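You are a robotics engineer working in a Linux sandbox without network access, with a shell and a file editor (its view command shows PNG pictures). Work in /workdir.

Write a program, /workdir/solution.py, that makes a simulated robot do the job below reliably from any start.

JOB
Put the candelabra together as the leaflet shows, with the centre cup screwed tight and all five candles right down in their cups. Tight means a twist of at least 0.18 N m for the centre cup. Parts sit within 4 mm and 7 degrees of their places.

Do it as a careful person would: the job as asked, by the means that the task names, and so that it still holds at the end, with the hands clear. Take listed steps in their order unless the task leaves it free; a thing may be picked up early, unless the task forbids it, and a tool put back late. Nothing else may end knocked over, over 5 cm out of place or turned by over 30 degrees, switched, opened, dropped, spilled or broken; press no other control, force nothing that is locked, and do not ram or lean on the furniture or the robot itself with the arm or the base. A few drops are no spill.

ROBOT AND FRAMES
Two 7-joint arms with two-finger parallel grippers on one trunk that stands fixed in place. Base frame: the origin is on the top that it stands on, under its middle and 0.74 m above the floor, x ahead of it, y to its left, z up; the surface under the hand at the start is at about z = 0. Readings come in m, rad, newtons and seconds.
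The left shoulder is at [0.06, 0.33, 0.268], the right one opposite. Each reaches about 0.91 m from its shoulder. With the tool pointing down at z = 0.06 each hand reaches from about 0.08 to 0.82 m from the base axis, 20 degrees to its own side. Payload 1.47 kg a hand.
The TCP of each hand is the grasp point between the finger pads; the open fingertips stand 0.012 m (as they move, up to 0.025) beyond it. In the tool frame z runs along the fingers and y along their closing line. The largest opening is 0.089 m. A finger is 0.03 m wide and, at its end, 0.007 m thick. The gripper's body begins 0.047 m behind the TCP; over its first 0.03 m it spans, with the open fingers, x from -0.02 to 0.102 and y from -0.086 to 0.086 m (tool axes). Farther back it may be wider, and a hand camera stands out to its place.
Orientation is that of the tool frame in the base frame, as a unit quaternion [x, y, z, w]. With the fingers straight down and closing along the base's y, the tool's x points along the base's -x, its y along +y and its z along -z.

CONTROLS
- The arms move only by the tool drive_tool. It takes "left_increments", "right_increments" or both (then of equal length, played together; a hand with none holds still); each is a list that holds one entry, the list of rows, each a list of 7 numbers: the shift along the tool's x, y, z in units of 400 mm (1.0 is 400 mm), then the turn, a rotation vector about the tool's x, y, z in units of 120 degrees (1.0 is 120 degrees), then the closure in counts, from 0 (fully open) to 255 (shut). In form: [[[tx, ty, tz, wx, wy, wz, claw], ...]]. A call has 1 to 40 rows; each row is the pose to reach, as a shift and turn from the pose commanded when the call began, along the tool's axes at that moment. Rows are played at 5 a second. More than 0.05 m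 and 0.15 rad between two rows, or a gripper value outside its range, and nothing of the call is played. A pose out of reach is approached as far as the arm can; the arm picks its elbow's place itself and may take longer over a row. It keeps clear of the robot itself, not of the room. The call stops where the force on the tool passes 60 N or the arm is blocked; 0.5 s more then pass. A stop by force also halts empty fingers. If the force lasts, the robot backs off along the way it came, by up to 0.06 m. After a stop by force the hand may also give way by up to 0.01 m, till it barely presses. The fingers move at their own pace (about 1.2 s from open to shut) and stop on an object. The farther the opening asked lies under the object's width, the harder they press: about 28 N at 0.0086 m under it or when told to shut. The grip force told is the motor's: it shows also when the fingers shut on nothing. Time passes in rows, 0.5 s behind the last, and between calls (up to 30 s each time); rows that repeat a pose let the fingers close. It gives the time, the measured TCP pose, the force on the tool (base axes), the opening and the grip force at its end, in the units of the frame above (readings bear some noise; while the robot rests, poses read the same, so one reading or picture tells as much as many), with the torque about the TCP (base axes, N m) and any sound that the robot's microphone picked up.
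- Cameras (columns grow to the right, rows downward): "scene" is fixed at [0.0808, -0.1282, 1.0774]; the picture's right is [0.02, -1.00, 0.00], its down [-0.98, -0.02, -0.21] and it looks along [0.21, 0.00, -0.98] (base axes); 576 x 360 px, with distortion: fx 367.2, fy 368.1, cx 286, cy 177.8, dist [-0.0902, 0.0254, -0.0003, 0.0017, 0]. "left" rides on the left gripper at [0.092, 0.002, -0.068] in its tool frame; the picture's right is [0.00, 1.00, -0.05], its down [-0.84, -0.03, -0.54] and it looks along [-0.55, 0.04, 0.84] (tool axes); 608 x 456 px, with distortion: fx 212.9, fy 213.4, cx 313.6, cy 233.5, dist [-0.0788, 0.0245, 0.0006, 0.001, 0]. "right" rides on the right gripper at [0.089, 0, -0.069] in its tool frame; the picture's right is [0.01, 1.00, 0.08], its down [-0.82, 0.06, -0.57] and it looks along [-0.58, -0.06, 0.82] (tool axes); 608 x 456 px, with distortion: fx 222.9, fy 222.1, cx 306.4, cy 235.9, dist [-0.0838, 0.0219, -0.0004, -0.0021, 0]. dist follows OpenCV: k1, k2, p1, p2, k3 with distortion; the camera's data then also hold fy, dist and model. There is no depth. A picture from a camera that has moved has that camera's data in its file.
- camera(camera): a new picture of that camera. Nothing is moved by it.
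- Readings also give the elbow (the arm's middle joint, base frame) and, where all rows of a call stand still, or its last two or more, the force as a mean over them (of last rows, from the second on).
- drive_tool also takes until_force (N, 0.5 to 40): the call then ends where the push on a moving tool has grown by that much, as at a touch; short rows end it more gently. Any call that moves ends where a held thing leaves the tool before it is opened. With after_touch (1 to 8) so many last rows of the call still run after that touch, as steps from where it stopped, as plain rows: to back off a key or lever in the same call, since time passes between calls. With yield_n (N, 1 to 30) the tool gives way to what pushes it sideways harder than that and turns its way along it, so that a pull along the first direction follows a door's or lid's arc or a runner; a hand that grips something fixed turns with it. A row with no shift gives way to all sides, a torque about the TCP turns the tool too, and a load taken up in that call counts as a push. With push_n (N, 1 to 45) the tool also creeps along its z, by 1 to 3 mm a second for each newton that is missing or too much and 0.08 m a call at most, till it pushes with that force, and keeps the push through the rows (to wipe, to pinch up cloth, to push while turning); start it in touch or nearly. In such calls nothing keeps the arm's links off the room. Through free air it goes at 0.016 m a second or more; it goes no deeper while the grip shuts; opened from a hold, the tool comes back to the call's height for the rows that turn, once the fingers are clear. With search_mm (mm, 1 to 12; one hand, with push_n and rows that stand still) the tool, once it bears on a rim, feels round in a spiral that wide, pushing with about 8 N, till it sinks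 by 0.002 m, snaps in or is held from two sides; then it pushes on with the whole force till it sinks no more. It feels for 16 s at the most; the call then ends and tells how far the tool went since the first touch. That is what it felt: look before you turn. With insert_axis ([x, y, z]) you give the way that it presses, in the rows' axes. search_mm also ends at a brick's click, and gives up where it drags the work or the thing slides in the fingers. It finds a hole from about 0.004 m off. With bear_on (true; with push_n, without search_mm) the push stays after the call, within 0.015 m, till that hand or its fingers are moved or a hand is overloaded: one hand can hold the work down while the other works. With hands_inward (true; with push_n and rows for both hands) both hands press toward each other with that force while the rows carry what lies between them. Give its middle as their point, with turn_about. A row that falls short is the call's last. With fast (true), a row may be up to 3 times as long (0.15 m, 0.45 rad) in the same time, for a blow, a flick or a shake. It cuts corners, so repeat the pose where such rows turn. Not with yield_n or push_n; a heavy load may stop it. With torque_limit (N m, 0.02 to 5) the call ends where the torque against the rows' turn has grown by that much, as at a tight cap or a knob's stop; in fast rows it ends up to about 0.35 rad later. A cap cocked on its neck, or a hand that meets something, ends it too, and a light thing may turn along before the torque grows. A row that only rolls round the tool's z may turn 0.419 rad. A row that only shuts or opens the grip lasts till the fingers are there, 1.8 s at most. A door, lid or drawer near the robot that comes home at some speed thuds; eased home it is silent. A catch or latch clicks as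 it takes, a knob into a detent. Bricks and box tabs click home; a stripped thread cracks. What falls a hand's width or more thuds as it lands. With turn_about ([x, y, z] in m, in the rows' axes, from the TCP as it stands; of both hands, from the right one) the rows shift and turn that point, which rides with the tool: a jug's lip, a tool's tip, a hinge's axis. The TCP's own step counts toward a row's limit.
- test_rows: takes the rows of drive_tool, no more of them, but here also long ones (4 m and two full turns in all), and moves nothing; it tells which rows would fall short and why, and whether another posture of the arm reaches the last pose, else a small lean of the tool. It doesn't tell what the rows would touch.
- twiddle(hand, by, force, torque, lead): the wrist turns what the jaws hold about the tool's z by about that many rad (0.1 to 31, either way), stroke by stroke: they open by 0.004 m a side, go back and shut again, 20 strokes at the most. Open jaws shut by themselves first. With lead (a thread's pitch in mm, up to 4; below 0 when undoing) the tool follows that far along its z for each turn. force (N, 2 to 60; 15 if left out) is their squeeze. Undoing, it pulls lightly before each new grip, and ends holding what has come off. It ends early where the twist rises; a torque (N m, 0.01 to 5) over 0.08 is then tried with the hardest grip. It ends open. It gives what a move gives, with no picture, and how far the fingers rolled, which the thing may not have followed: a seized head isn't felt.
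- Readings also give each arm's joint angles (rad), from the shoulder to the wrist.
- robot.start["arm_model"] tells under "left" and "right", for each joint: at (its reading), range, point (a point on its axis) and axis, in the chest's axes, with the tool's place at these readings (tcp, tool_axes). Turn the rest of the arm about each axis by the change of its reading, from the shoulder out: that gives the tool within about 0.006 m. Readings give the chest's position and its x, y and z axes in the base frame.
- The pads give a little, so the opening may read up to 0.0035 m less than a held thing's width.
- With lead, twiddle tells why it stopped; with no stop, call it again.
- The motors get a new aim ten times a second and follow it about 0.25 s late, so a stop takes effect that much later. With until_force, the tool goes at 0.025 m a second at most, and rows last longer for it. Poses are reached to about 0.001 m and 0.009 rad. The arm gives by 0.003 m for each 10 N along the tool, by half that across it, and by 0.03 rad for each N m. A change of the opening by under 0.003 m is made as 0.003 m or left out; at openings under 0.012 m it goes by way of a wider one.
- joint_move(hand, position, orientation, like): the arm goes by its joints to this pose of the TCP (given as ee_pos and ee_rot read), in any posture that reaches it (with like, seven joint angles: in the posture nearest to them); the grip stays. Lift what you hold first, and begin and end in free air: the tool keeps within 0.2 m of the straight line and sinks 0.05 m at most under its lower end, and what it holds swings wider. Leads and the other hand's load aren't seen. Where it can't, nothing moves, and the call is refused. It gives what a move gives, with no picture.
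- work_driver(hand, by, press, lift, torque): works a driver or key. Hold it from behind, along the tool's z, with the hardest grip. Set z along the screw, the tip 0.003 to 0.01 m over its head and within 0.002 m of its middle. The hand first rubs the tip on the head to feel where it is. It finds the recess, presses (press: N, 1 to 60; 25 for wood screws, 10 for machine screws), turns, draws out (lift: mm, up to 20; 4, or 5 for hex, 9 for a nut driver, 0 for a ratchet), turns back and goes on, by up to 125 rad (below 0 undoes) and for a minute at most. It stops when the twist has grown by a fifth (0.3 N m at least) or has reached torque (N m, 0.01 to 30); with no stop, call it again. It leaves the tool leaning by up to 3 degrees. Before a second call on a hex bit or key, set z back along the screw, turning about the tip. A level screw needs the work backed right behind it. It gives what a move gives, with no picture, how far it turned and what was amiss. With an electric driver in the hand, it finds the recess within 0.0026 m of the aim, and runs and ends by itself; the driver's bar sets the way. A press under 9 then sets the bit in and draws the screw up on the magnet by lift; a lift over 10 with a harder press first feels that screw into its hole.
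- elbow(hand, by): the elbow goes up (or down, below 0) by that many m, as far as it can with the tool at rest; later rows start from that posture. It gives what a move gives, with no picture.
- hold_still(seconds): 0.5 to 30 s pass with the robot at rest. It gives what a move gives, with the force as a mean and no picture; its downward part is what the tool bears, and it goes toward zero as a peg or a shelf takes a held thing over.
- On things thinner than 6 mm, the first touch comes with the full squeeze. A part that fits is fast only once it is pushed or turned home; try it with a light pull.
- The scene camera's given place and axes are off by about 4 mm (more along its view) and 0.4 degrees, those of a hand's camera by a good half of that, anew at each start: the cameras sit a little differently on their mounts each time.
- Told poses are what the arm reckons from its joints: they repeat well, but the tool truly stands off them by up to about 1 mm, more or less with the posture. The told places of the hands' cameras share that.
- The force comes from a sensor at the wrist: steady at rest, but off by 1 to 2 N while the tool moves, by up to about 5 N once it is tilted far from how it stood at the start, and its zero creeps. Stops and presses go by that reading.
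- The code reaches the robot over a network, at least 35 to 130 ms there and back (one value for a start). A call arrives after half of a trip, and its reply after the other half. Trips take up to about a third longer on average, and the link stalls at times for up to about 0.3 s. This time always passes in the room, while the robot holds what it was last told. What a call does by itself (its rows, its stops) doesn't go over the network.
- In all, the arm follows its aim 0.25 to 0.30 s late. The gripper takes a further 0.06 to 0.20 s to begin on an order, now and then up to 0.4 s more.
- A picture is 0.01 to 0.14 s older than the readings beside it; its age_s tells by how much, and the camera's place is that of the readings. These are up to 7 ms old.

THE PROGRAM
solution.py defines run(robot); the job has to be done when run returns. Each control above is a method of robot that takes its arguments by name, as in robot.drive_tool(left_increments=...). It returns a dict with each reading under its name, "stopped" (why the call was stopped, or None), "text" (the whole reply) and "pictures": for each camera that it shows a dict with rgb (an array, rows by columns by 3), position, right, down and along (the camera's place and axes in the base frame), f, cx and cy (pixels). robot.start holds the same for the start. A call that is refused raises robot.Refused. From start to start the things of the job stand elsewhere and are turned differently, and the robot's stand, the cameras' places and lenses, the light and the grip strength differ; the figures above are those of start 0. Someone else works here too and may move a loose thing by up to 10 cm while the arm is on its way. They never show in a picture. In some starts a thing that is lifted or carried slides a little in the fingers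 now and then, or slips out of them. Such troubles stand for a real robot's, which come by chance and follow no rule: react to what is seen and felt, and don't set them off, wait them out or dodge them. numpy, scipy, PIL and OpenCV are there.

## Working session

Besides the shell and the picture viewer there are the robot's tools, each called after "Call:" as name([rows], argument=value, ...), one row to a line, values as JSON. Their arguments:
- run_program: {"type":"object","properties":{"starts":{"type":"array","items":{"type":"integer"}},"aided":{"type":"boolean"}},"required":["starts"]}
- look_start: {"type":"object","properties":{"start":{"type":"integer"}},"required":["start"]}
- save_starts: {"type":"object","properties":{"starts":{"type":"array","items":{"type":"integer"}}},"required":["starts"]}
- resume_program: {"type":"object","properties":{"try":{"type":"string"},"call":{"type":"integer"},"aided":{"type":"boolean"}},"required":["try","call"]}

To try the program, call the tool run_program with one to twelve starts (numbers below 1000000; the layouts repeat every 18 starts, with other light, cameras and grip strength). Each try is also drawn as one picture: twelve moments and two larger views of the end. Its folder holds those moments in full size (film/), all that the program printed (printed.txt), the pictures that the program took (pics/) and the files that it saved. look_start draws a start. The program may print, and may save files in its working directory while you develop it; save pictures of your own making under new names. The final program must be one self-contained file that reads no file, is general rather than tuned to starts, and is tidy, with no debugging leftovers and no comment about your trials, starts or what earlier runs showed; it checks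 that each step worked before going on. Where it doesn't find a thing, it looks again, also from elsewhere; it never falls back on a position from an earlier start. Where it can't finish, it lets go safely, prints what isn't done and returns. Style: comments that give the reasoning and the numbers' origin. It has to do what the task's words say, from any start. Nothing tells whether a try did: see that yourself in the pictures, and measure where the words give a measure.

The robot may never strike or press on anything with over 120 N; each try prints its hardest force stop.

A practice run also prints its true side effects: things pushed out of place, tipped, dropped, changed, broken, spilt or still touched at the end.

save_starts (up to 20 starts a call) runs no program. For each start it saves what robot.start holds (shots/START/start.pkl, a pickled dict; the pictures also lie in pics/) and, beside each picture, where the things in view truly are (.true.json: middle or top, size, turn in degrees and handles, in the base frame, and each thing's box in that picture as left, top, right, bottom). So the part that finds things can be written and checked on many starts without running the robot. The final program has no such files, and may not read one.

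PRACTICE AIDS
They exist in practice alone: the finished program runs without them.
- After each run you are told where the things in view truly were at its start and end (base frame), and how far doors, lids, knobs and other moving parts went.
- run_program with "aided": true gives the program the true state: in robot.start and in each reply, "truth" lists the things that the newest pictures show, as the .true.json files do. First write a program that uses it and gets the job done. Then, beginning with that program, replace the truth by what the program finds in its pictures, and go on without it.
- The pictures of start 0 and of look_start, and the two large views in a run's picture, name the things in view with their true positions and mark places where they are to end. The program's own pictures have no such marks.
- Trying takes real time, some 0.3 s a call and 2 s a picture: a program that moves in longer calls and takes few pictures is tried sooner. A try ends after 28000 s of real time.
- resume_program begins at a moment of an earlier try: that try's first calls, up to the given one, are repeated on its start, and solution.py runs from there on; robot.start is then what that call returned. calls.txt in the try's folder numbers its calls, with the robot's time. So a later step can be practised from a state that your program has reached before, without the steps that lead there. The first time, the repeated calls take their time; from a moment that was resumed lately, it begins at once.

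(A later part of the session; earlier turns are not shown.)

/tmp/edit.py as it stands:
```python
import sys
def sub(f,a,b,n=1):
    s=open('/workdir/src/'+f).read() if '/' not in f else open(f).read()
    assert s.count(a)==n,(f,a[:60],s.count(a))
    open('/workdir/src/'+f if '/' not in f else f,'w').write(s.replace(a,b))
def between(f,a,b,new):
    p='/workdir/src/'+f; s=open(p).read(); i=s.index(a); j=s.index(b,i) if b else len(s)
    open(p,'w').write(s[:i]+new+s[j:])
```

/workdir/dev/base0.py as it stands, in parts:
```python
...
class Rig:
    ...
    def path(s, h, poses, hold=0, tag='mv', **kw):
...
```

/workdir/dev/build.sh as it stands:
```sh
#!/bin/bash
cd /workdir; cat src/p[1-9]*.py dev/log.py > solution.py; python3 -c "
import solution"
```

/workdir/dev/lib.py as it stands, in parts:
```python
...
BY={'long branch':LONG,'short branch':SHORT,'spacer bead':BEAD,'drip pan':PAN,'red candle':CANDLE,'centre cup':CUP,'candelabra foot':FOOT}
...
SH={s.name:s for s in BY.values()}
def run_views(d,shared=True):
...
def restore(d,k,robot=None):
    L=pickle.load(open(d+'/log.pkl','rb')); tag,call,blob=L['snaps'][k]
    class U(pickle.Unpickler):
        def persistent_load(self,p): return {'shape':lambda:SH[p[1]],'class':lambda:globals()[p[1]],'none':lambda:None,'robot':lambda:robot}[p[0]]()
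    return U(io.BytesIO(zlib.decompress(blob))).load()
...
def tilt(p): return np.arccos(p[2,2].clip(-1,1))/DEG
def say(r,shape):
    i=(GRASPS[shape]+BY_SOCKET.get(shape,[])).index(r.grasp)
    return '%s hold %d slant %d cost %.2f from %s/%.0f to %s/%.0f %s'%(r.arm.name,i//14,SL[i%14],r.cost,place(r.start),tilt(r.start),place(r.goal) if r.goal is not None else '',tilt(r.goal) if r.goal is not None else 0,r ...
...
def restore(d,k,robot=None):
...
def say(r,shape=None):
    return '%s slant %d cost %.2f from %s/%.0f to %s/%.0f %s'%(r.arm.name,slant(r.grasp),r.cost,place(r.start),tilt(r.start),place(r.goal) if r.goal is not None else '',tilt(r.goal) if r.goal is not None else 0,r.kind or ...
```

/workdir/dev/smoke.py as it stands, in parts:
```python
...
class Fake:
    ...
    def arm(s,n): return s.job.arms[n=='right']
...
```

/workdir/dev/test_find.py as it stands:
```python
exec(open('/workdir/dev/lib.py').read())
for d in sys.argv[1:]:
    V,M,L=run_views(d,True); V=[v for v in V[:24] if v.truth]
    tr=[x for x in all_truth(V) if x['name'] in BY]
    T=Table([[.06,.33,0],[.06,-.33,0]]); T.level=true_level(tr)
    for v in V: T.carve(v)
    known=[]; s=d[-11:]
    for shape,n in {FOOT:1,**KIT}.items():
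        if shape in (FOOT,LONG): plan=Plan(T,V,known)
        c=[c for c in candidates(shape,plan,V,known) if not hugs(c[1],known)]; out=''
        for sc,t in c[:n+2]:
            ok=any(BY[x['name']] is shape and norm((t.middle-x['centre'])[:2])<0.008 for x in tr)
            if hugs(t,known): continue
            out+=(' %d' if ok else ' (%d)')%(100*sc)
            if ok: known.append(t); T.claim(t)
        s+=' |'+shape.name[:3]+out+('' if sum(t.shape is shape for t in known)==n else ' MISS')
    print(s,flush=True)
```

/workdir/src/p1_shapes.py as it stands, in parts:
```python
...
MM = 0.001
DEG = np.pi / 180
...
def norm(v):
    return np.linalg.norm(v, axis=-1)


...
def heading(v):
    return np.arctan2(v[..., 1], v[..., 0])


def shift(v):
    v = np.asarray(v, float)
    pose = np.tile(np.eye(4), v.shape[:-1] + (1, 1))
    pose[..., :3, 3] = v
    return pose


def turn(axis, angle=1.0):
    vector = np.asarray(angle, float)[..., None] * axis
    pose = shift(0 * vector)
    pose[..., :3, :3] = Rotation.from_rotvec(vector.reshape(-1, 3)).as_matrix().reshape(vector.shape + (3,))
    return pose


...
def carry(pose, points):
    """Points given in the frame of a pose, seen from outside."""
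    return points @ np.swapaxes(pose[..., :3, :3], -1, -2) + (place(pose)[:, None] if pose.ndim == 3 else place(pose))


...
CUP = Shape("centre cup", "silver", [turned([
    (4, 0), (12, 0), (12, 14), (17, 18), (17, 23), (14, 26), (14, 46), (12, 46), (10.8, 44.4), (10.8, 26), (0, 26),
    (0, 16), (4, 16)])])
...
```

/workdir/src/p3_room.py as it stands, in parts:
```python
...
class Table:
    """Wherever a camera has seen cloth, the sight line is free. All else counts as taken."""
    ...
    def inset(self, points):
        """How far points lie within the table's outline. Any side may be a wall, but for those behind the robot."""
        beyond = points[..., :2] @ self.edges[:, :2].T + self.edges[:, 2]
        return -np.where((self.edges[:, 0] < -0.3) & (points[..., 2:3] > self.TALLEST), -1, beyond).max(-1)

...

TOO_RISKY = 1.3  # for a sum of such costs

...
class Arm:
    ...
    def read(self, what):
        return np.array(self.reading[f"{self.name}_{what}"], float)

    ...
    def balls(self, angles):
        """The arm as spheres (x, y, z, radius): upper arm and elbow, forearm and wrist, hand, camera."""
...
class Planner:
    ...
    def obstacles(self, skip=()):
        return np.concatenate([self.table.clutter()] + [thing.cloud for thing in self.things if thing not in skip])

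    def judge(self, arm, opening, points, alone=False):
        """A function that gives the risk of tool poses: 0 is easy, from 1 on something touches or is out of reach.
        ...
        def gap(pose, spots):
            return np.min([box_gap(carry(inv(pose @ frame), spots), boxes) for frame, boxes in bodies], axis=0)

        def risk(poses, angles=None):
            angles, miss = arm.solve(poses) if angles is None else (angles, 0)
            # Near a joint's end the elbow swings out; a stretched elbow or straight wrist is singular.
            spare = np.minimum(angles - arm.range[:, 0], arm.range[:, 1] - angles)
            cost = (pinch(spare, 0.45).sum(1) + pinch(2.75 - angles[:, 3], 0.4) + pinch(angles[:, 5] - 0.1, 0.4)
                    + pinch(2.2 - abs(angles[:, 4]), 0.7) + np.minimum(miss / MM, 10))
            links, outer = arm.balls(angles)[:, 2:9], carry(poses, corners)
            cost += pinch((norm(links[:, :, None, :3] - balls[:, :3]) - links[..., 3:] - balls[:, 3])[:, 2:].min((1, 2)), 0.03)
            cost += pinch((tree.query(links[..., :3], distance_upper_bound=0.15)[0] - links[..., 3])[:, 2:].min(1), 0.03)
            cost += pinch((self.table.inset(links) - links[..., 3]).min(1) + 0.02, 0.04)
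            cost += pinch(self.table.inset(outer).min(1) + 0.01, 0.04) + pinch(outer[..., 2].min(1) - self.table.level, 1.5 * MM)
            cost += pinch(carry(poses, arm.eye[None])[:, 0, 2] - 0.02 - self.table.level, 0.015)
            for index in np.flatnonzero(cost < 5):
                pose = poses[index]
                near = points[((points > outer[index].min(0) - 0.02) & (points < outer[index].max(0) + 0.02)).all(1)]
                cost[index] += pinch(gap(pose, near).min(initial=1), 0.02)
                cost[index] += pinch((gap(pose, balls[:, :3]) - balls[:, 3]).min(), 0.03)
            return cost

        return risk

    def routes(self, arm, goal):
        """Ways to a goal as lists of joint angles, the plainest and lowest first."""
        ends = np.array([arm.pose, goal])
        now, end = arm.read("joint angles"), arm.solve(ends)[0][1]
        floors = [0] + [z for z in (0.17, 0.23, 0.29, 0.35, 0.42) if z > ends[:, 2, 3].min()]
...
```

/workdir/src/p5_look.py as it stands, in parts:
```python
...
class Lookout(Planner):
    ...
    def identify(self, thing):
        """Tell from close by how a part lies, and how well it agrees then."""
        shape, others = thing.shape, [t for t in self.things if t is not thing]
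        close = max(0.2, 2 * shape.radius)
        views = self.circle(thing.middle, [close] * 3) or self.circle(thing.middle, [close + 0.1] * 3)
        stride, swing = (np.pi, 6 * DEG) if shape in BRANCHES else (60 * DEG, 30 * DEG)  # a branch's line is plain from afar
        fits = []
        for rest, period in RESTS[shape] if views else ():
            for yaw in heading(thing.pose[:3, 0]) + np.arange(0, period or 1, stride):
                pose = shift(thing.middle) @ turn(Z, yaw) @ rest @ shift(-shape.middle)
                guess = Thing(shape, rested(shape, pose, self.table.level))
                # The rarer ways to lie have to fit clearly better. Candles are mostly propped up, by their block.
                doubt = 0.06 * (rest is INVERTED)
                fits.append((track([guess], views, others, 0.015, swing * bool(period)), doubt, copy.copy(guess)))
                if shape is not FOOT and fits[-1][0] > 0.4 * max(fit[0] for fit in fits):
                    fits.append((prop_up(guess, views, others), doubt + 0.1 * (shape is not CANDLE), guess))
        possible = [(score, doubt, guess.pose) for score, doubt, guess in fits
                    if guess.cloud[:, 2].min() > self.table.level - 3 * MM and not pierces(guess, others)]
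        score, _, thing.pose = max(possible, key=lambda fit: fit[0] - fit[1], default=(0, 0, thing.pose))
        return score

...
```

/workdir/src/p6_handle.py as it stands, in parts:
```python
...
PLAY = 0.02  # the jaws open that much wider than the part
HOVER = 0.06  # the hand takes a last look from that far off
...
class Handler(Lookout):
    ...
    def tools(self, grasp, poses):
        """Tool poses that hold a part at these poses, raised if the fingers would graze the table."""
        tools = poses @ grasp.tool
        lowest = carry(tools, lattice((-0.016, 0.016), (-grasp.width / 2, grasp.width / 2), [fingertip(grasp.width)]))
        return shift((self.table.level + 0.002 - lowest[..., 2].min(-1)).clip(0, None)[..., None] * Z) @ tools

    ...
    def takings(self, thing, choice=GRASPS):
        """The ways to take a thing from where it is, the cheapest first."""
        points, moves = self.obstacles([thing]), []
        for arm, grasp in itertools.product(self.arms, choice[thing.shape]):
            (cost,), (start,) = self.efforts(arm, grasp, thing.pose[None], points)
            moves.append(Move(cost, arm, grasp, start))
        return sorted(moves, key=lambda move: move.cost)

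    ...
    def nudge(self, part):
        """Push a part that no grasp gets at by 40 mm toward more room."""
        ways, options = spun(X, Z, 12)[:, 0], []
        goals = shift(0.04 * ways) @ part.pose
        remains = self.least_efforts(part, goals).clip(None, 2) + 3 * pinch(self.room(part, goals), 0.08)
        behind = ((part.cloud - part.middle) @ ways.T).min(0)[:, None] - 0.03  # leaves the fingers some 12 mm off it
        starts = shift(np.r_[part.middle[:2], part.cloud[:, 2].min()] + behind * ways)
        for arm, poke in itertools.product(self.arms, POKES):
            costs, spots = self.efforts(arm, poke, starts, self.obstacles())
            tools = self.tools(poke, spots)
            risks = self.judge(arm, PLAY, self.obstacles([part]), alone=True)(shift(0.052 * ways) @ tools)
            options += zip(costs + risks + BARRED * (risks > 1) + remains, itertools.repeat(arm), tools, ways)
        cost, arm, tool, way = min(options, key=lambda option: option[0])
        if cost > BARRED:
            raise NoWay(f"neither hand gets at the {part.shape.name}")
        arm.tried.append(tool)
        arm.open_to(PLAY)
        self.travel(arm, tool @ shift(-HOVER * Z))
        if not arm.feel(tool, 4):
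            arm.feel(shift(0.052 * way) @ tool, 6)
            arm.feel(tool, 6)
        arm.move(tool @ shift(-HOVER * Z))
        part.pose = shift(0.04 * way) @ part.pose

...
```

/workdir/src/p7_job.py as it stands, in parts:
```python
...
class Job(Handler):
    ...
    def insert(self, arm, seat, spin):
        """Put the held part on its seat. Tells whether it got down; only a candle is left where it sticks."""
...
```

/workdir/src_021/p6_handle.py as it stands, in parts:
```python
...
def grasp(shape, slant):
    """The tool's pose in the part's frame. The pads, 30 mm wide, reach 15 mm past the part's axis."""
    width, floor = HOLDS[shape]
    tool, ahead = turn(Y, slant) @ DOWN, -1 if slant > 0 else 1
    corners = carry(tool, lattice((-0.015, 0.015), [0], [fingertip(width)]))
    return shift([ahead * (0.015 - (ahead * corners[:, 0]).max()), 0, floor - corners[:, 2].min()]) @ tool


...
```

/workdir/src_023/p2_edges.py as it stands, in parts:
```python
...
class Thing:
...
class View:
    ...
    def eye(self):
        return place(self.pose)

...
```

View /workdir/view/a.png

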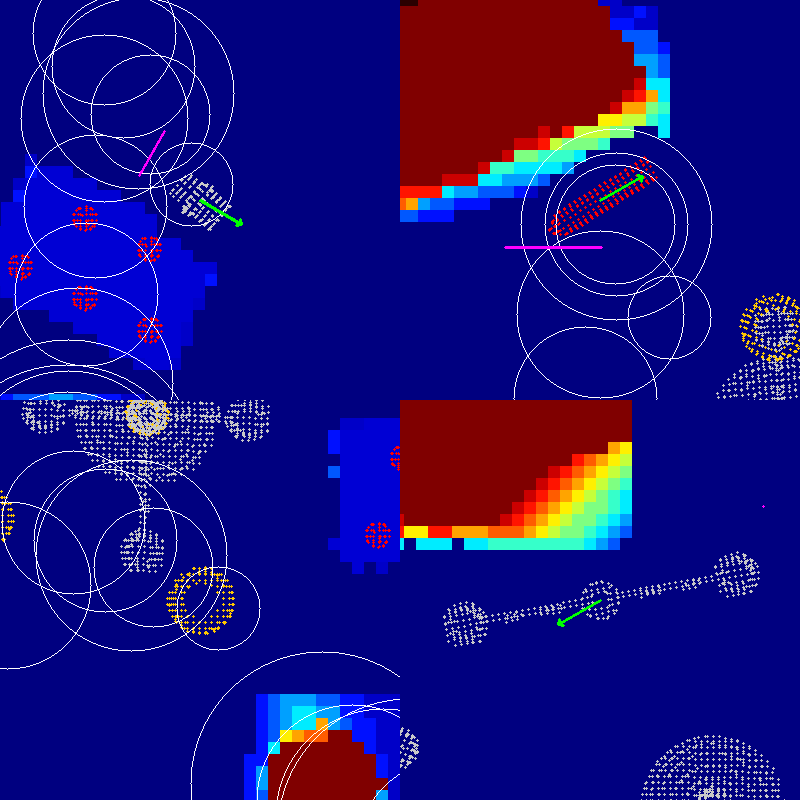

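```bash
cd /workdir && cat > /tmp/e.py <<'E'
import sys; sys.path.insert(0,'dev')
from edit import *
f='p6_handle.py'
sub(f,'''        behind = ((part.cloud - part.middle) @ ways.T).min(0)[:, None] - 0.03  # leaves the fingers some 12 mm off it
''','''        along, across = ((part.cloud - part.middle) @ axes.T for axes in (ways, np.cross(Z, ways)))
        behind = (along * (abs(across) < 0.015)).min(0)[:, None] - 0.03  # leaves the fingers some 12 mm off it
''')
E
python3 /tmp/e.py; cat > /tmp/a.py <<'E'
exec(open('dev/lib.py').read())
job,loc=restore('runs/023_start18',33); seat=loc['seat']; p=seat.part
_p=pinch
for m in job.takings(p)[:4]:
    tool=job.tools(m.grasp,m.start); print(say(m),heading(tool[:3,0])/DEG)
    for way in (0*Z,-HOVER*tool[:3,2],2*HOVER*Z):
        out=[]
        def pinch(g,mg): r=_p(g,mg); out.append(np.sum(r)); return r
        print('  ',job.judge(m.arm,m.grasp.width+PLAY,job.obstacles([p]),alone=True)((shift(way)@tool)[None]),np.array(out))
        pinch=_p
E
python3 /tmp/a.py; dev/show.sh 023_start18 140 | grep -A30 "DROP drip" | grep -v "no free\|====\|track foot\|candidates\|find" | cut -d: -f2-|head -12; dev/show.sh 023_start18 140 | grep "plan #[4-7]"
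```

```text
left slant 0 cost 10.38 from [ 0.21 -0.23 -0.  ]/0 to /0  -90.00000000000001
   [1.32] [0.   0.   0.   0.   0.31 0.   0.   0.   0.   0.   0.71 0.29]
   [0.88] [0.   0.   0.   0.   0.15 0.   0.   0.   0.   0.   0.44 0.29]
   [0.55] [0.   0.   0.   0.   0.05 0.   0.   0.   0.   0.   0.   0.5 ]
left slant -22 cost 10.55 from [ 0.21 -0.23 -0.  ]/0 to /0  -45.00000000000001
   [1.14] [0.   0.   0.   0.   0.   0.   0.   0.   0.   0.   1.14 0.  ]
   [0.65] [0.   0.   0.   0.   0.   0.   0.   0.   0.   0.   0.65 0.  ]
   [1.35] [0.   0.   0.   0.   0.   0.   0.   0.   0.   0.   0.92 0.43]
left slant 22 cost 10.62 from [ 0.21 -0.23 -0.  ]/0 to /0  135.0
   [1.26] [0.12 0.   0.   0.   0.   0.   0.   0.   0.   0.   1.14 0.  ]
   [0.75] [0.09 0.   0.   0.   0.   0.   0.   0.   0.   0.   0.65 0.  ]
   [1.41] [0.07 0.   0.   0.   0.   0.   0.   0.   0.   0.   0.92 0.43]
left slant 32 cost 10.62 from [ 0.21 -0.23 -0.  ]/0 to /0  112.50000000000001
   [1.35] [0.94 0.   0.   0.   0.41 0.   0.   0.   0.   0.   0.   0.  ]
   [11.03] [0.95 0.   0.   0.   0.08 0.   0.   0.   0.   0.  ]
   [10.89] [0.89 0.   0.   0.   0.   0.   0.   0.   0.   0.  ]
* DROP drip pan [ 0.23 -0.26  0.21] foot [ 0.37 -0.18  0.08]
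  TROUBLE the drip pan slipped out of the left hand [snap 27]
  TROUBLE the right arm refused a move: it found no way there; nothing moved [snap 29]
  TROUBLE the right arm refused a move: it found no way there; nothing moved [snap 30]
  TROUBLE the right arm refused a move: it found no way there; nothing moved [snap 31]
* identify drip pan 0.92 err [-0.1 -0.1  0. ] tilt 0.0/0 (2.7s)
  TROUBLE neither hand gets at the drip pan [snap 33]
* identify drip pan 0.97 err [-0.1 -0.3  0. ] tilt 0.0/0 (1.9s)
  TROUBLE neither hand gets at the drip pan [snap 36]
* identify drip pan 0.97 err [-0. -0.  0.] tilt 0.0/0 (1.9s)
  TROUBLE neither hand gets at the drip pan [snap 39]
* identify drip pan 0.97 err [0.2 0.1 0. ] tilt 0.0/0 (2.0s)
663:* plan #4 drip pan left hold 0 slant 0 cost 0.86 from [ 0.23 -0.26 -0.  ]/0 to [ 0.48 -0.19  0.11]/0 final True (0.7s)
837:* plan #4 drip pan left hold 0 slant 0 cost 1.83 from [ 0.21 -0.23 -0.  ]/0 to [ 0.48 -0.19  0.11]/0 final True (0.8s)
863:* plan #5 drip pan left hold 0 slant 0 cost 0.12 from [ 0.28 -0.04 -0.  ]/0 to [ 0.25 -0.18  0.11]/0 final True (1.3s)
890:* plan #6 drip pan right hold 0 slant 0 cost 0.61 from [ 0.22  0.01 -0.  ]/0 to [ 0.37 -0.1   0.15]/0 final True (1.2s)
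920:* plan #7 drip pan right hold 0 slant 0 cost 0.72 from [ 0.23  0.14 -0.  ]/0 to [ 0.36 -0.27  0.15]/0 final True (0.9s)
```

```bash
cd /workdir && cat > /tmp/e.py <<'E'
import sys; sys.path.insert(0,'dev')
from edit import *
f='p3_room.py'
between(f,'            # Near a joint\'s end','        return risk\n','''            spare = np.minimum(angles - arm.range[:, 0], arm.range[:, 1] - angles)
            links, outer = arm.balls(angles)[:, 2:9], carry(poses, corners)
            centres, radii = links[:, 2:, :3], links[:, 2:, 3]  # of the forearm and wrist
            cost = norm(np.transpose([
                np.minimum(miss / MM, 10),
                pinch(spare, 0.45).sum(1),  # near a joint's end the elbow swings out
                pinch(2.75 - angles[:, 3], 0.4) + pinch(angles[:, 5] - 0.1, 0.4),  # a straight elbow or wrist is singular
                pinch(2.2 - abs(angles[:, 4]), 0.7),
                pinch((norm(centres[:, :, None] - balls[:, :3]) - radii[..., None] - balls[:, 3]).min((1, 2)), 0.03),
                pinch((tree.query(centres, distance_upper_bound=0.15)[0] - radii).min(1), 0.03),
                pinch((self.table.inset(links) - links[..., 3]).min(1) + 0.02, 0.04),
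                pinch(self.table.inset(outer).min(1) + 0.01, 0.04),
                pinch(outer[..., 2].min(1) - self.table.level, 1.5 * MM),
                pinch(carry(poses, arm.eye[None])[:, 0, 2] - 0.02 - self.table.level, 0.015)]))
            for index in np.flatnonzero(cost < 5):
                pose = poses[index]
                near = points[((points > outer[index].min(0) - 0.02) & (points < outer[index].max(0) + 0.02)).all(1)]
                cost[index] = norm([cost[index], pinch(gap(pose, near).min(initial=1), 0.02),
                                    pinch((gap(pose, balls[:, :3]) - balls[:, 3]).min(), 0.03)])
            return cost

''')
sub(f,'TOO_RISKY = 1.3  # for a sum of such costs','TOO_RISKY = 1.25  # a little over 1, since the hand and the map are modelled on the large side')
E
python3 /tmp/e.py; time python3 dev/smoke.py runs/021_start0 0; python3 dev/test_find.py runs/021_start0 runs/023_start14 runs/023_start3 runs/023_start17; dev/build.sh; python3 -c "import solution"
```

```text
TROUBLE neither hand gets at the long branch
/021_start0 |foo 48 (15) (13) |lon 47 (29) |sho 53 (26) |dri 86 85 82 80 |bea 73 (41) |can 63 60 59 57 58 |cen (25) 19 (24)
023_start14 |foo 57 (12) (20) |lon 45 |sho 48 |dri 80 81 76 72 |bea 77 (30) |can 63 59 62 55 48 |cen (15) (18) (13) MISS
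/023_start3 |foo 55 (18) (17) |lon 47 |sho 49 |dri 81 78 74 78 |bea 77 (27) |can 62 62 61 59 59 (30) (23) |cen 56
023_start17 |foo 64 (18) (9) |lon 43 |sho 49 |dri 82 82 75 75 |bea 66 (10) |can 73 70 69 70 66 (40) |cen 22 (18)Traceback (most recent call last):
  File "/workdir/dev/smoke.py", line 30, in <module>
    job.work(); job.withdraw(); print(job.undone(),r.calls)
    ~~~~~~~~^^
  File "/workdir/src/p7_job.py", line 267, in work
    self.persist(self.advance, seat)
    ~~~~~~~~~~~~^^^^^^^^^^^^^^^^^^^^
  File "/workdir/src/p7_job.py", line 62, in persist
    self.recover(seat)
    ~~~~~~~~~~~~^^^^^^
  File "/workdir/src/p7_job.py", line 74, in recover
    self.regain_stand()
    ~~~~~~~~~~~~~~~~~^^
  File "/workdir/src/p5_look.py", line 228, in regain_stand
    if self.sight_stand(self.circle(self.foot.middle, [0.35] * 2)):
                        ~~~~~~~~~~~^^^^^^^^^^^^^^^^^^^^^^^^^^^^^^
  File "/workdir/src/p5_look.py", line 58, in circle
    return [view for view in views if view]
                             ^^^^^
  File "/workdir/src/p5_look.py", line 56, in <genexpr>
    views = (self.look_at(point, distance, arms, 2 * np.pi * index / len(distances))
             ~~~~~~~~~~~~^^^^^^^^^^^^^^^^^^^^^^^^^^^^^^^^^^^^^^^^^^^^^^^^^^^^^^^^^^^
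  File "/workdir/src/p3_room.py", line 370, in look_at
    self.travel(arm, spot)
    ~~~~~~~~~~~^^^^^^^^^^^
  File "/workdir/src/p3_room.py", line 312, in travel
    risks = risk(arm.chain(angles)[0], angles)
  File "/workdir/src/p3_room.py", line 266, in risk
    cost = norm(np.transpose([
                ~~~~~~~~~~~~^^
        np.minimum(miss / MM, 10),
        ^^^^^^^^^^^^^^^^^^^^^^^^^^
    ...<7 lines>...
        pinch(outer[..., 2].min(1) - self.table.level, 1.5 * MM),
        ^^^^^^^^^^^^^^^^^^^^^^^^^^^^^^^^^^^^^^^^^^^^^^^^^^^^^^^^^
        pinch(carry(poses, arm.eye[None])[:, 0, 2] - 0.02 - self.table.level, 0.015)]))
        ^^^^^^^^^^^^^^^^^^^^^^^^^^^^^^^^^^^^^^^^^^^^^^^^^^^^^^^^^^^^^^^^^^^^^^^^^^^^^^
    return _wrapfunc(a, 'transpose', axes)
    return _wrapit(obj, method, *args, **kwds)
    conv = _array_converter(obj)
ValueError: setting an array element with a sequence. The requested array has an inhomogeneous shape after 1 dimensions. The detected shape was (10,) + inhomogeneous part.

real	0m1.890s
user	0m2.296s
sys	0m0.123s
```

```bash
cd /workdir && python3 - <<'E'
import sys; sys.path.insert(0,'dev')
from edit import *
sub('p3_room.py','else (angles, 0)','else (angles, np.zeros(len(poses)))')
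E
cat > /tmp/a.py <<'E'
exec(open('/workdir/dev/lib.py').read())
import re
_track=track; R=float(sys.argv[1])
def track(g,v,o,reach,swing=0.0): return _track(g,v,o,R if reach==0.015 else reach,swing)
rng=np.random.default_rng(0)
for d in ['runs/023_start%d'%i for i in (1,2,6,14,17,18,26)]+['runs/021_start%d'%i for i in (9,13)]:
    V,M,L=run_views(d,False); last=[]; n=0
    for l in open(d+'/printed.txt'):
        m=re.search(r'\] look (\d+)',l)
        if m: last.append(int(m[1]))
        if l.startswith('* identify centre'):
            vs=[V[i] for i in last[-3:]]; e=vs[-1].entry
            things=[Thing(SH[a],p) for a,p,_ in e['things']]; t=things[-1]
            tr=[x for v in vs for x in v.truth or [] if BY.get(x['name']) is t.shape and norm((t.middle-x['centre'])[:2])<0.03 and x['tilt']>45]
            if not tr: continue
            out='%s off %d:'%(d[-7:],1000*norm((t.middle-tr[0]['centre'])[:2]))
            for off in (0.008,0.015,0.022):
                t.pose=shift(np.array(tr[0]['centre'])+off*turn(Z,rng.uniform(0,7))[:3,0])@turn(Z,rng.uniform(0,7))@shift(-CUP.middle)
                j=Job.__new__(Job); j.things=things; j.table=Table([X]); j.table.level=e['level']; j.circle=lambda *a:vs
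                s=j.identify(t); out+='  %.2f/%d/%.0f'%(s,tilt(t.pose),1000*norm(t.middle-tr[0]['centre']))
            print(out,flush=True); break
E
(python3 /tmp/a.py 0.015 > /tmp/r1.txt 2>&1 & python3 /tmp/a.py 0.024 > /tmp/r2.txt 2>&1; wait); paste /tmp/r1.txt /tmp/r2.txt
```

```text
_start1 off 0:  0.42/90/2  0.42/90/1  0.43/90/1	_start1 off 0:  0.42/90/2  0.42/90/2  0.43/90/1
_start2 off 2:  0.47/90/1  0.47/90/1  0.45/90/1	_start2 off 2:  0.47/89/1  0.47/89/1  0.47/90/1
_start6 off 1:  0.44/90/1  0.44/89/1  0.28/89/6	_start6 off 1:  0.44/90/1  0.44/89/1  0.44/90/1
start14 off 0:  0.45/90/0  0.45/90/0  0.16/89/6	start14 off 0:  0.46/90/0  0.46/89/0  0.45/90/0
start17 off 1:  0.40/90/1  0.40/90/1  0.43/94/0	start17 off 1:  0.39/90/1  0.39/90/1  0.40/90/1
start18 off 11:  0.51/90/1  0.51/90/1  0.52/90/1	start18 off 11:  0.52/90/1  0.52/90/1  0.52/90/1
start26 off 7:  0.48/90/1  0.48/90/1  0.48/90/1	start26 off 7:  0.48/90/1  0.48/90/1  0.48/90/1
_start9 off 3:  0.47/90/1  0.48/90/1  0.48/90/1	_start9 off 3:  0.47/90/1  0.47/90/1  0.48/90/1
start13 off 2:  0.48/90/1  0.48/90/1  0.48/91/1	start13 off 2:  0.48/90/1  0.48/90/1  0.48/90/1
```

```bash
cd /workdir && sed -i 's/track(\[guess\], views, others, 0.015, swing/track([guess], views, others, 0.024, swing/' src/p5_look.py && time python3 dev/smoke.py runs/021_start0 0; dev/build.sh; python3 -c "import solution"
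```

```text
TROUBLE neither hand gets at the long branch
TROUBLE neither hand gets at the long branch
[] 318
real	0m39.055s
user	0m50.438s
sys	0m0.198s
```

Call:
run_program(starts=[3,14,16,17,18,19,21,22,26,32,33,35], aided=true)

```text
start 3: the program ran to its end; ended at 2483 s after 1114 calls; force stops 0; side effects: none; picture: runs/024_start3/film.png
truly, at the start (base frame, m): long branch middle [0.458, -0.06, 0.02], turned -103.0 degrees; spacer bead middle [0.384, -0.415, 0.01], turned -106.0 degrees; short branch middle [0.513, -0.501, 0.02], turned -3.0 degrees; drip pan middle [0.176, -0.284, 0.004], turned 102.0 degrees; drip pan middle [0.161, -0.067, 0.004], turned -29.0 degrees; drip pan middle [0.227, -0.104, 0.004], turned -137.0 degrees; drip pan middle [0.368, 0.081, 0.004], turned -125.0 degrees; red candle middle [0.23, -0.471, 0.053], turned 113.0 degrees; red candle middle [0.212, -0.528, 0.053], turned 134.0 degrees; red candle middle [0.193, -0.585, 0.053], turned 4.0 degrees; red candle middle [0.278, -0.518, 0.053], turned 59.0 degrees; red candle middle [0.26, -0.575, 0.053], turned 133.0 degrees; centre cup middle [0.268, -0.398, 0.022], turned -101.0 degrees; leaflet middle [0.608, -0.018, 0.131], turned -96.0 degrees; candelabra foot middle [0.334, -0.261, 0.08], turned -151.0 degrees; candle holder block middle [0.24, -0.537, 0.011], turned -108.0 degrees
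truly, at the end (base frame, m): long branch middle [0.335, -0.263, 0.115], turned -154.0 degrees; spacer bead middle [0.334, -0.263, 0.121], turned -103.0 degrees; short branch middle [0.334, -0.263, 0.153], turned -64.0 degrees; drip pan middle [0.439, -0.213, 0.117], turned -143.0 degrees; drip pan middle [0.371, -0.339, 0.155], turned -72.0 degrees; drip pan middle [0.231, -0.312, 0.117], turned 32.0 degrees; drip pan middle [0.298, -0.187, 0.155], turned 81.0 degrees; red candle middle [0.438, -0.213, 0.166], turned -135.0 degrees; red candle middle [0.212, -0.528, 0.053], turned 134.0 degrees; red candle middle [0.193, -0.585, 0.053], turned 4.0 degrees; red candle middle [0.278, -0.518, 0.053], turned 59.0 degrees; red candle middle [0.26, -0.575, 0.053], turned 133.0 degrees; centre cup middle [0.334, -0.263, 0.171], turned 40.0 degrees; candle holder block middle [0.24, -0.537, 0.011], turned -108.0 degrees; wax taper tin middle [0.639, -0.629, 0.065], turned -150.0 degrees; candelabra foot middle [0.334, -0.263, 0.08], turned -154.0 degrees
                                                                                                                                                                                                                                                                                                                                                                                                                                                                                                                                                                                                                                                                                                                                                                                                                                                                                                                                                                                                                                                                                                                                                                                                                                                                                                                                                                                   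                                                                                                                                                                                                                                                                                                                                                                                                                                                                                                                                                                                                                                                                                                                                                                                                                                                                                                                                                                                                                                                                                                                                                                                   
cpu 548 calls 1105 views 248

start 14: the program ran to its end; ended at 1389 s after 618 calls; force stops 0; side effects: none; picture: runs/024_start14/film.png
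truly, at the start (base frame, m): long branch middle [0.474, -0.023, 0.011], turned 75.0 degrees; spacer bead middle [0.215, -0.269, 0.001], turned -16.0 degrees; short branch middle [0.454, -0.392, 0.011], turned -175.0 degrees; drip pan middle [0.397, -0.063, -0.004], turned 129.0 degrees; drip pan middle [0.232, 0.029, -0.004], turned -65.0 degrees; drip pan middle [0.495, -0.249, -0.004], turned 151.0 degrees; drip pan middle [0.379, 0.143, -0.004], turned 90.0 degrees; red candle middle [0.217, -0.396, 0.044], turned -9.0 degrees; red candle middle [0.213, -0.456, 0.044], turned 168.0 degrees; red candle middle [0.208, -0.515, 0.044], turned -52.0 degrees; red candle middle [0.275, -0.43, 0.044], turned -19.0 degrees; red candle middle [0.27, -0.49, 0.044], turned -92.0 degrees; centre cup middle [0.191, -0.162, 0.007], turned 73.0 degrees; leaflet middle [0.699, -0.035, 0.123], turned -95.0 degrees; candelabra foot middle [0.369, -0.259, 0.071], turned -67.0 degrees; wadding tin middle [0.696, 0.292, 0.016], turned -58.0 degrees
truly, at the end (base frame, m): long branch middle [0.368, -0.258, 0.106], turned 109.0 degrees; spacer bead middle [0.368, -0.258, 0.112], turned 142.0 degrees; short branch middle [0.368, -0.258, 0.144], turned -160.0 degrees; drip pan middle [0.33, -0.149, 0.109], turned -144.0 degrees; drip pan middle [0.288, -0.287, 0.146], turned -67.0 degrees; drip pan middle [0.406, -0.367, 0.108], turned 126.0 degrees; drip pan middle [0.448, -0.228, 0.146], turned 87.0 degrees; red candle middle [0.329, -0.149, 0.157], turned -102.0 degrees; red candle middle [0.287, -0.287, 0.195], turned 125.0 degrees; red candle middle [0.368, -0.257, 0.215], turned 150.0 degrees; red candle middle [0.406, -0.366, 0.157], turned 90.0 degrees; red candle middle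 [0.447, -0.229, 0.195], turned -160.0 degrees; centre cup middle [0.368, -0.258, 0.162], turned -43.0 degrees; candle holder block middle [0.243, -0.458, 0.002], turned -94.0 degrees
                                                                                                                                                                                                                                                                                                                                                                                                                                                                                                                                                                                                                                                                                                                                                                                                                                                                                                                                                                                                                                                                                                                                                                                                                                                                                                                                                                                                                                                                                                                                                                                                                                                                                                                                                                                                                                                                                                                                                                                                                                                                                                                                                                                                                                                                                                        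                                                                                                                                                                                                                                                               
cpu 193 calls 617 views 119

start 16: the program ran to its end; ended at 1214 s after 522 calls; force stops 0; side effects: none; picture: runs/024_start16/film.png
truly, at the start (base frame, m): long branch middle [0.436, 0.071, 0.013], turned -84.0 degrees; spacer bead middle [0.145, 0.071, 0.003], turned -62.0 degrees; short branch middle [0.639, -0.224, 0.013], turned -62.0 degrees; drip pan middle [0.345, 0.179, -0.002], turned -158.0 degrees; drip pan middle [0.341, 0.002, -0.002], turned 99.0 degrees; drip pan middle [0.477, -0.143, -0.002], turned -8.0 degrees; drip pan middle [0.237, 0.012, -0.002], turned -37.0 degrees; red candle middle [0.266, -0.335, 0.046], turned -88.0 degrees; red candle middle [0.269, -0.395, 0.046], turned -103.0 degrees; red candle middle [0.272, -0.455, 0.046], turned -46.0 degrees; red candle middle [0.328, -0.362, 0.046], turned 26.0 degrees; red candle middle [0.331, -0.422, 0.046], turned 109.0 degrees; centre cup middle [0.394, -0.273, 0.015], turned -112.0 degrees; leaflet middle [0.589, 0.142, 0.125], turned -84.0 degrees; candelabra foot middle [0.339, -0.154, 0.073], turned -35.0 degrees; candle holder block middle [0.299, -0.393, 0.004], turned -87.0 degrees
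truly, at the end (base frame, m): long branch middle [0.337, -0.154, 0.108], turned -119.0 degrees; spacer bead middle [0.337, -0.154, 0.114], turned 109.0 degrees; short branch middle [0.337, -0.154, 0.146], turned 152.0 degrees; drip pan middle [0.262, -0.113, 0.149], turned -30.0 degrees; drip pan middle [0.393, -0.053, 0.111], turned 137.0 degrees; drip pan middle [0.281, -0.254, 0.111], turned -105.0 degrees; drip pan middle [0.412, -0.194, 0.149], turned -92.0 degrees; red candle middle [0.28, -0.255, 0.16], turned -119.0 degrees; red candle middle [0.412, -0.194, 0.197], turned 164.0 degrees; red candle middle [0.337, -0.154, 0.217], turned -84.0 degrees; red candle middle [0.393, -0.053, 0.159], turned -161.0 degrees; red candle middle [0.264, -0.113, 0.198], turned -168.0 degrees; centre cup middle [0.337, -0.154, 0.164], turned -50.0 degrees; candle holder block middle [0.299, -0.393, 0.004], turned -87.0 degrees
                                                                                                                                                                                                                                                                                                                                                                                                                                                                                                                                                                                                                                                                                                                                                                                                                                                                                                                                                                                                                                                                                                                                                                                                                                                                                                                                                                                                                                                                                                                      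                                                                                                                                                                                                                                                                                                                                                                                                                                                                                                                                                                                                                                                                                                                                                                                                                                                                                                                                                                                                                                                 
cpu 156 calls 522 views 108

start 17: the program ran to its end; ended at 1154 s after 507 calls; force stops 0; side effects: none; picture: runs/024_start17/film.png
truly, at the start (base frame, m): long branch middle [0.671, 0.184, 0.013], turned -125.0 degrees; spacer bead middle [0.313, 0.277, 0.003], turned 80.0 degrees; short branch middle [0.399, -0.106, 0.013], turned -151.0 degrees; drip pan middle [0.565, 0.366, -0.003], turned 16.0 degrees; drip pan middle [0.548, 0.264, -0.003], turned 94.0 degrees; drip pan middle [0.68, 0.379, -0.003], turned 43.0 degrees; drip pan middle [0.372, 0.21, -0.003], turned -117.0 degrees; red candle middle [0.264, 0.011, 0.046], turned -29.0 degrees; red candle middle [0.216, -0.025, 0.046], turned -160.0 degrees; red candle middle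 [0.167, -0.06, 0.046], turned -15.0 degrees; red candle middle [0.275, -0.056, 0.046], turned -118.0 degrees; red candle middle [0.227, -0.091, 0.046], turned -110.0 degrees; centre cup middle [0.33, 0.028, 0.009], turned 139.0 degrees; candelabra foot middle [0.445, 0.13, 0.072], turned -85.0 degrees; candle holder block middle [0.233, -0.049, 0.004], turned -144.0 degrees; leaflet middle [0.821, 0.111, 0.124], turned -130.0 degrees
truly, at the end (base frame, m): long branch middle [0.445, 0.129, 0.108], turned 3.0 degrees; spacer bead middle [0.446, 0.13, 0.114], turned -30.0 degrees; short branch middle [0.446, 0.13, 0.146], turned -87.0 degrees; drip pan middle [0.441, 0.215, 0.148], turned -30.0 degrees; drip pan middle [0.561, 0.136, 0.11], turned 74.0 degrees; drip pan middle [0.45, 0.045, 0.148], turned 159.0 degrees; drip pan middle [0.331, 0.123, 0.11], turned 40.0 degrees; red candle middle [0.331, 0.123, 0.159], turned 106.0 degrees; red candle middle [0.441, 0.215, 0.197], turned 158.0 degrees; red candle middle [0.446, 0.129, 0.217], turned -33.0 degrees; red candle middle [0.561, 0.136, 0.159], turned 134.0 degrees; red candle middle [0.45, 0.045, 0.197], turned -84.0 degrees; centre cup middle [0.446, 0.13, 0.164], turned 155.0 degrees; wax taper tin middle [0.363, -0.419, 0.058], turned -98.0 degrees; silver polish tin middle [0.238, -0.451, 0.043], turned -179.0 degrees
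                                                                                                                                                                                                                                                                                                                                                                                                                                                                                                                                                                                                                                                                                                                                                                                                                                                                                                                                                                                                                                                                                                                                                                                                                                                                                                                                                                                                                                                                                                                                                                                                                                                                                                                                                                                                                                                                                                                                                                                                                                                                                                                                                                                                                                                                                                                                                                                                                                                                                                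                                                                       
cpu 172 calls 507 views 118

start 18: the program ran to its end; ended at 1201 s after 561 calls; force stops 0; side effects: none; picture: runs/024_start18/film.png
truly, at the start (base frame, m): long branch middle [0.542, -0.089, 0.021], turned -79.0 degrees; spacer bead middle [0.355, -0.292, 0.011], turned 14.0 degrees; short branch middle [0.596, -0.434, 0.021], turned 168.0 degrees; drip pan middle [0.24, 0.102, 0.005], turned -178.0 degrees; drip pan middle [0.284, -0.046, 0.005], turned 91.0 degrees; drip pan middle [0.232, -0.263, 0.005], turned 28.0 degrees; drip pan middle [0.223, 0.01, 0.005], turned 157.0 degrees; red candle middle [0.269, -0.376, 0.054], turned -132.0 degrees; red candle middle [0.278, -0.436, 0.054], turned -47.0 degrees; red candle middle [0.287, -0.495, 0.054], turned -4.0 degrees; red candle middle [0.333, -0.397, 0.054], turned -71.0 degrees; red candle middle [0.342, -0.456, 0.054], turned -164.0 degrees; centre cup middle [0.399, 0.139, 0.016], turned -124.0 degrees; candle holder block middle [0.307, -0.431, 0.012], turned -81.0 degrees; candelabra foot middle [0.37, -0.183, 0.08], turned -91.0 degrees; leaflet middle [0.684, 0.095, 0.132], turned -91.0 degrees
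truly, at the end (base frame, m): long branch middle [0.371, -0.183, 0.116], turned -1.0 degrees; spacer bead middle [0.371, -0.183, 0.122], turned -31.0 degrees; short branch middle [0.371, -0.183, 0.153], turned -91.0 degrees; drip pan middle [0.37, -0.268, 0.156], turned -111.0 degrees; drip pan middle [0.256, -0.182, 0.118], turned -17.0 degrees; drip pan middle [0.486, -0.185, 0.118], turned -17.0 degrees; drip pan middle [0.372, -0.097, 0.156], turned 157.0 degrees; red candle middle [0.256, -0.183, 0.167], turned -87.0 degrees; red candle middle [0.371, -0.099, 0.205], turned -48.0 degrees; red candle middle [0.372, -0.183, 0.225], turned 84.0 degrees; red candle middle [0.486, -0.185, 0.167], turned 19.0 degrees; red candle middle [0.371, -0.268, 0.205], turned -165.0 degrees; centre cup middle [0.371, -0.183, 0.171], turned -166.0 degrees; candle holder block middle [0.307, -0.431, 0.012], turned -81.0 degrees
                                                                                                                                                                                                                                                                                                                                                                                                                                                                                                                                                                                                                                                                                                                                                                                                                                                                                                                                                                                                                                                                                                                                                                                                                                                                                                                                                                                                                                                                                                                          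                                                                                                                                                                                                                                                                                                                                                                                                                                                                                                                                                                                                                                                                                                                                                                                                                                                                                                                                                                                                                                             
cpu 154 calls 561 views 119

start 19: the program ran to its end; ended at 1187 s after 544 calls; force stops 0; side effects: none; picture: runs/024_start19/film.png
truly, at the start (base frame, m): long branch middle [0.406, 0.362, 0.012], turned 90.0 degrees; spacer bead middle [0.327, 0.246, 0.002], turned -15.0 degrees; short branch middle [0.521, -0.105, 0.012], turned 83.0 degrees; drip pan middle [0.141, 0.132, -0.004], turned 13.0 degrees; drip pan middle [0.255, 0.38, -0.004], turned -89.0 degrees; drip pan middle [0.143, 0.053, -0.004], turned -86.0 degrees; drip pan middle [0.473, 0.095, -0.004], turned -18.0 degrees; red candle middle [0.233, -0.109, 0.045], turned 75.0 degrees; red candle middle [0.248, -0.167, 0.045], turned 12.0 degrees; red candle middle [0.263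, -0.225, 0.045], turned -95.0 degrees; red candle middle [0.299, -0.123, 0.045], turned -119.0 degrees; red candle middle [0.314, -0.181, 0.045], turned 124.0 degrees; centre cup middle [0.232, -0.018, 0.007], turned -87.0 degrees; leaflet middle [0.561, 0.416, 0.123], turned -83.0 degrees; candelabra foot middle [0.321, 0.108, 0.071], turned -84.0 degrees; candle holder block middle [0.277, -0.16, 0.003], turned -75.0 degrees
truly, at the end (base frame, m): long branch middle [0.327, 0.104, 0.106], turned 88.0 degrees; spacer bead middle [0.327, 0.105, 0.112], turned -107.0 degrees; short branch middle [0.327, 0.104, 0.144], turned -2.0 degrees; drip pan middle [0.324, -0.01, 0.109], turned 10.0 degrees; drip pan middle [0.411, 0.101, 0.147], turned 21.0 degrees; drip pan middle [0.242, 0.108, 0.147], turned -67.0 degrees; drip pan middle [0.331, 0.22, 0.109], turned 53.0 degrees; red candle middle [0.323, -0.01, 0.158], turned 94.0 degrees; red candle middle [0.242, 0.108, 0.196], turned -14.0 degrees; red candle middle [0.328, 0.104, 0.216], turned -134.0 degrees; red candle middle [0.331, 0.219, 0.158], turned -143.0 degrees; red candle middle [0.412, 0.101, 0.196], turned -58.0 degrees; centre cup middle [0.327, 0.105, 0.162], turned -29.0 degrees; leaflet middle [0.561, 0.416, 0.123], turned -83.0 degrees; candle holder block middle [0.277, -0.16, 0.003], turned -75.0 degrees; wax taper tin middle [0.704, -0.235, 0.057], turned -114.0 degrees
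                                                                                                                                                                                                                                                                                                                                                                                                                                                                                                                                                                                                                                                                                                                                                                                                                                                                                                                                                                                                                                                                                                                                                                                                                                                                                                                                                                                                                                                                                                                                                                                                                                                                                                                                                                                                                                                                                                                                                                                                                                                                                                                                                                                                                                                                                                                                                                                                                                                                                                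                                                                       
cpu 184 calls 543 views 128

start 21: the program ran to its end; ended at 3457 s after 1614 calls; force stops 0; side effects: none; picture: runs/024_start21/film.png
truly, at the start (base frame, m): long branch middle [0.458, -0.06, 0.02], turned -103.0 degrees; spacer bead middle [0.384, -0.415, 0.01], turned -106.0 degrees; short branch middle [0.513, -0.501, 0.02], turned -3.0 degrees; drip pan middle [0.176, -0.284, 0.004], turned 102.0 degrees; drip pan middle [0.161, -0.067, 0.004], turned -29.0 degrees; drip pan middle [0.227, -0.104, 0.004], turned -137.0 degrees; drip pan middle [0.368, 0.081, 0.004], turned -125.0 degrees; red candle middle [0.23, -0.471, 0.053], turned 113.0 degrees; red candle middle [0.212, -0.528, 0.053], turned 134.0 degrees; red candle middle [0.193, -0.585, 0.053], turned 4.0 degrees; red candle middle [0.278, -0.518, 0.053], turned 59.0 degrees; red candle middle [0.26, -0.575, 0.053], turned 133.0 degrees; centre cup middle [0.268, -0.398, 0.022], turned -101.0 degrees; leaflet middle [0.608, -0.018, 0.131], turned -96.0 degrees; candelabra foot middle [0.334, -0.261, 0.08], turned -151.0 degrees; candle holder block middle [0.24, -0.537, 0.011], turned -108.0 degrees
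truly, at the end (base frame, m): long branch middle [0.336, -0.261, 0.115], turned 30.0 degrees; spacer bead middle [0.337, -0.261, 0.121], turned -122.0 degrees; short branch middle [0.336, -0.262, 0.153], turned -61.0 degrees; drip pan middle [0.437, -0.204, 0.117], turned -52.0 degrees; drip pan middle [0.378, -0.336, 0.155], turned -176.0 degrees; drip pan middle [0.237, -0.318, 0.117], turned 162.0 degrees; drip pan middle [0.295, -0.187, 0.155], turned 84.0 degrees; red candle middle [0.436, -0.204, 0.166], turned -33.0 degrees; red candle middle [0.212, -0.528, 0.053], turned 134.0 degrees; red candle middle [0.193, -0.585, 0.053], turned 4.0 degrees; red candle middle [0.278, -0.518, 0.053], turned 59.0 degrees; red candle middle [0.26, -0.575, 0.053], turned 133.0 degrees; centre cup middle [0.337, -0.261, 0.171], turned -23.0 degrees; candle holder block middle [0.24, -0.537, 0.011], turned -108.0 degrees; wax taper tin middle [0.639, -0.629, 0.065], turned -150.0 degrees; candelabra foot middle [0.337, -0.261, 0.08], turned -152.0 degrees
                                                                                                                                                                                                                                                                                                                                                                                                                                                                                                                                                                                                                                                                                                                                                                                                                                                                                                                                                                                                                                                                                                                                                                                                                                                                                                                                                                                    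                                                                                                                                                                                                                                                                                                                                                                                                                                                                                                                                                                                                                                                                                                                                                                                                                                                                                                                                                                                                                                                                                                                                                                                  
cpu 710 calls 1603 views 356

start 22: the program ran to its end; ended at 1034 s after 457 calls; force stops 0; side effects: none; picture: runs/024_start22/film.png
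truly, at the start (base frame, m): long branch middle [0.546, 0.1, 0.02], turned 59.0 degrees; spacer bead middle [0.562, -0.118, 0.01], turned 119.0 degrees; short branch middle [0.322, -0.117, 0.02], turned -133.0 degrees; drip pan middle [0.519, 0.22, 0.005], turned 72.0 degrees; drip pan middle [0.279, 0.221, 0.005], turned -86.0 degrees; drip pan middle [0.667, 0.272, 0.005], turned -52.0 degrees; drip pan middle [0.548, 0.396, 0.005], turned -3.0 degrees; red candle middle [0.227, 0.103, 0.053], turned 32.0 degrees; red candle middle [0.181, 0.065, 0.053], turned -21.0 degrees; red candle middle [0.242, 0.038, 0.053], turned -19.0 degrees; red candle middle [0.196, 0.0, 0.053], turned 37.0 degrees; centre cup middle [0.29, 0.125, 0.022], turned -122.0 degrees; candelabra foot middle [0.437, 0.132, 0.08], turned -97.0 degrees; candle holder block middle [0.2, 0.042, 0.011], turned -141.0 degrees; wax taper tin middle [0.326, -0.322, 0.065], turned -156.0 degrees; leaflet middle [0.809, 0.093, 0.132], turned -142.0 degrees
truly, at the end (base frame, m): long branch middle [0.441, 0.134, 0.115], turned 80.0 degrees; spacer bead middle [0.441, 0.134, 0.121], turned 42.0 degrees; short branch middle [0.441, 0.134, 0.153], turned -10.0 degrees; drip pan middle [0.46, 0.248, 0.118], turned 130.0 degrees; drip pan middle [0.421, 0.02, 0.118], turned 63.0 degrees; drip pan middle [0.525, 0.119, 0.156], turned -85.0 degrees; drip pan middle [0.357, 0.148, 0.156], turned 98.0 degrees; red candle middle [0.46, 0.247, 0.166], turned 114.0 degrees; red candle middle [0.524, 0.119, 0.204], turned 58.0 degrees; red candle middle [0.441, 0.134, 0.224], turned 92.0 degrees; red candle middle [0.42, 0.021, 0.166], turned 84.0 degrees; red candle middle [0.357, 0.148, 0.204], turned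 118.0 degrees; centre cup middle [0.44, 0.134, 0.171], turned -173.0 degrees; wax taper tin middle [0.326, -0.322, 0.065], turned -156.0 degrees; silver polish tin middle [0.184, -0.47, 0.05], turned -101.0 degrees
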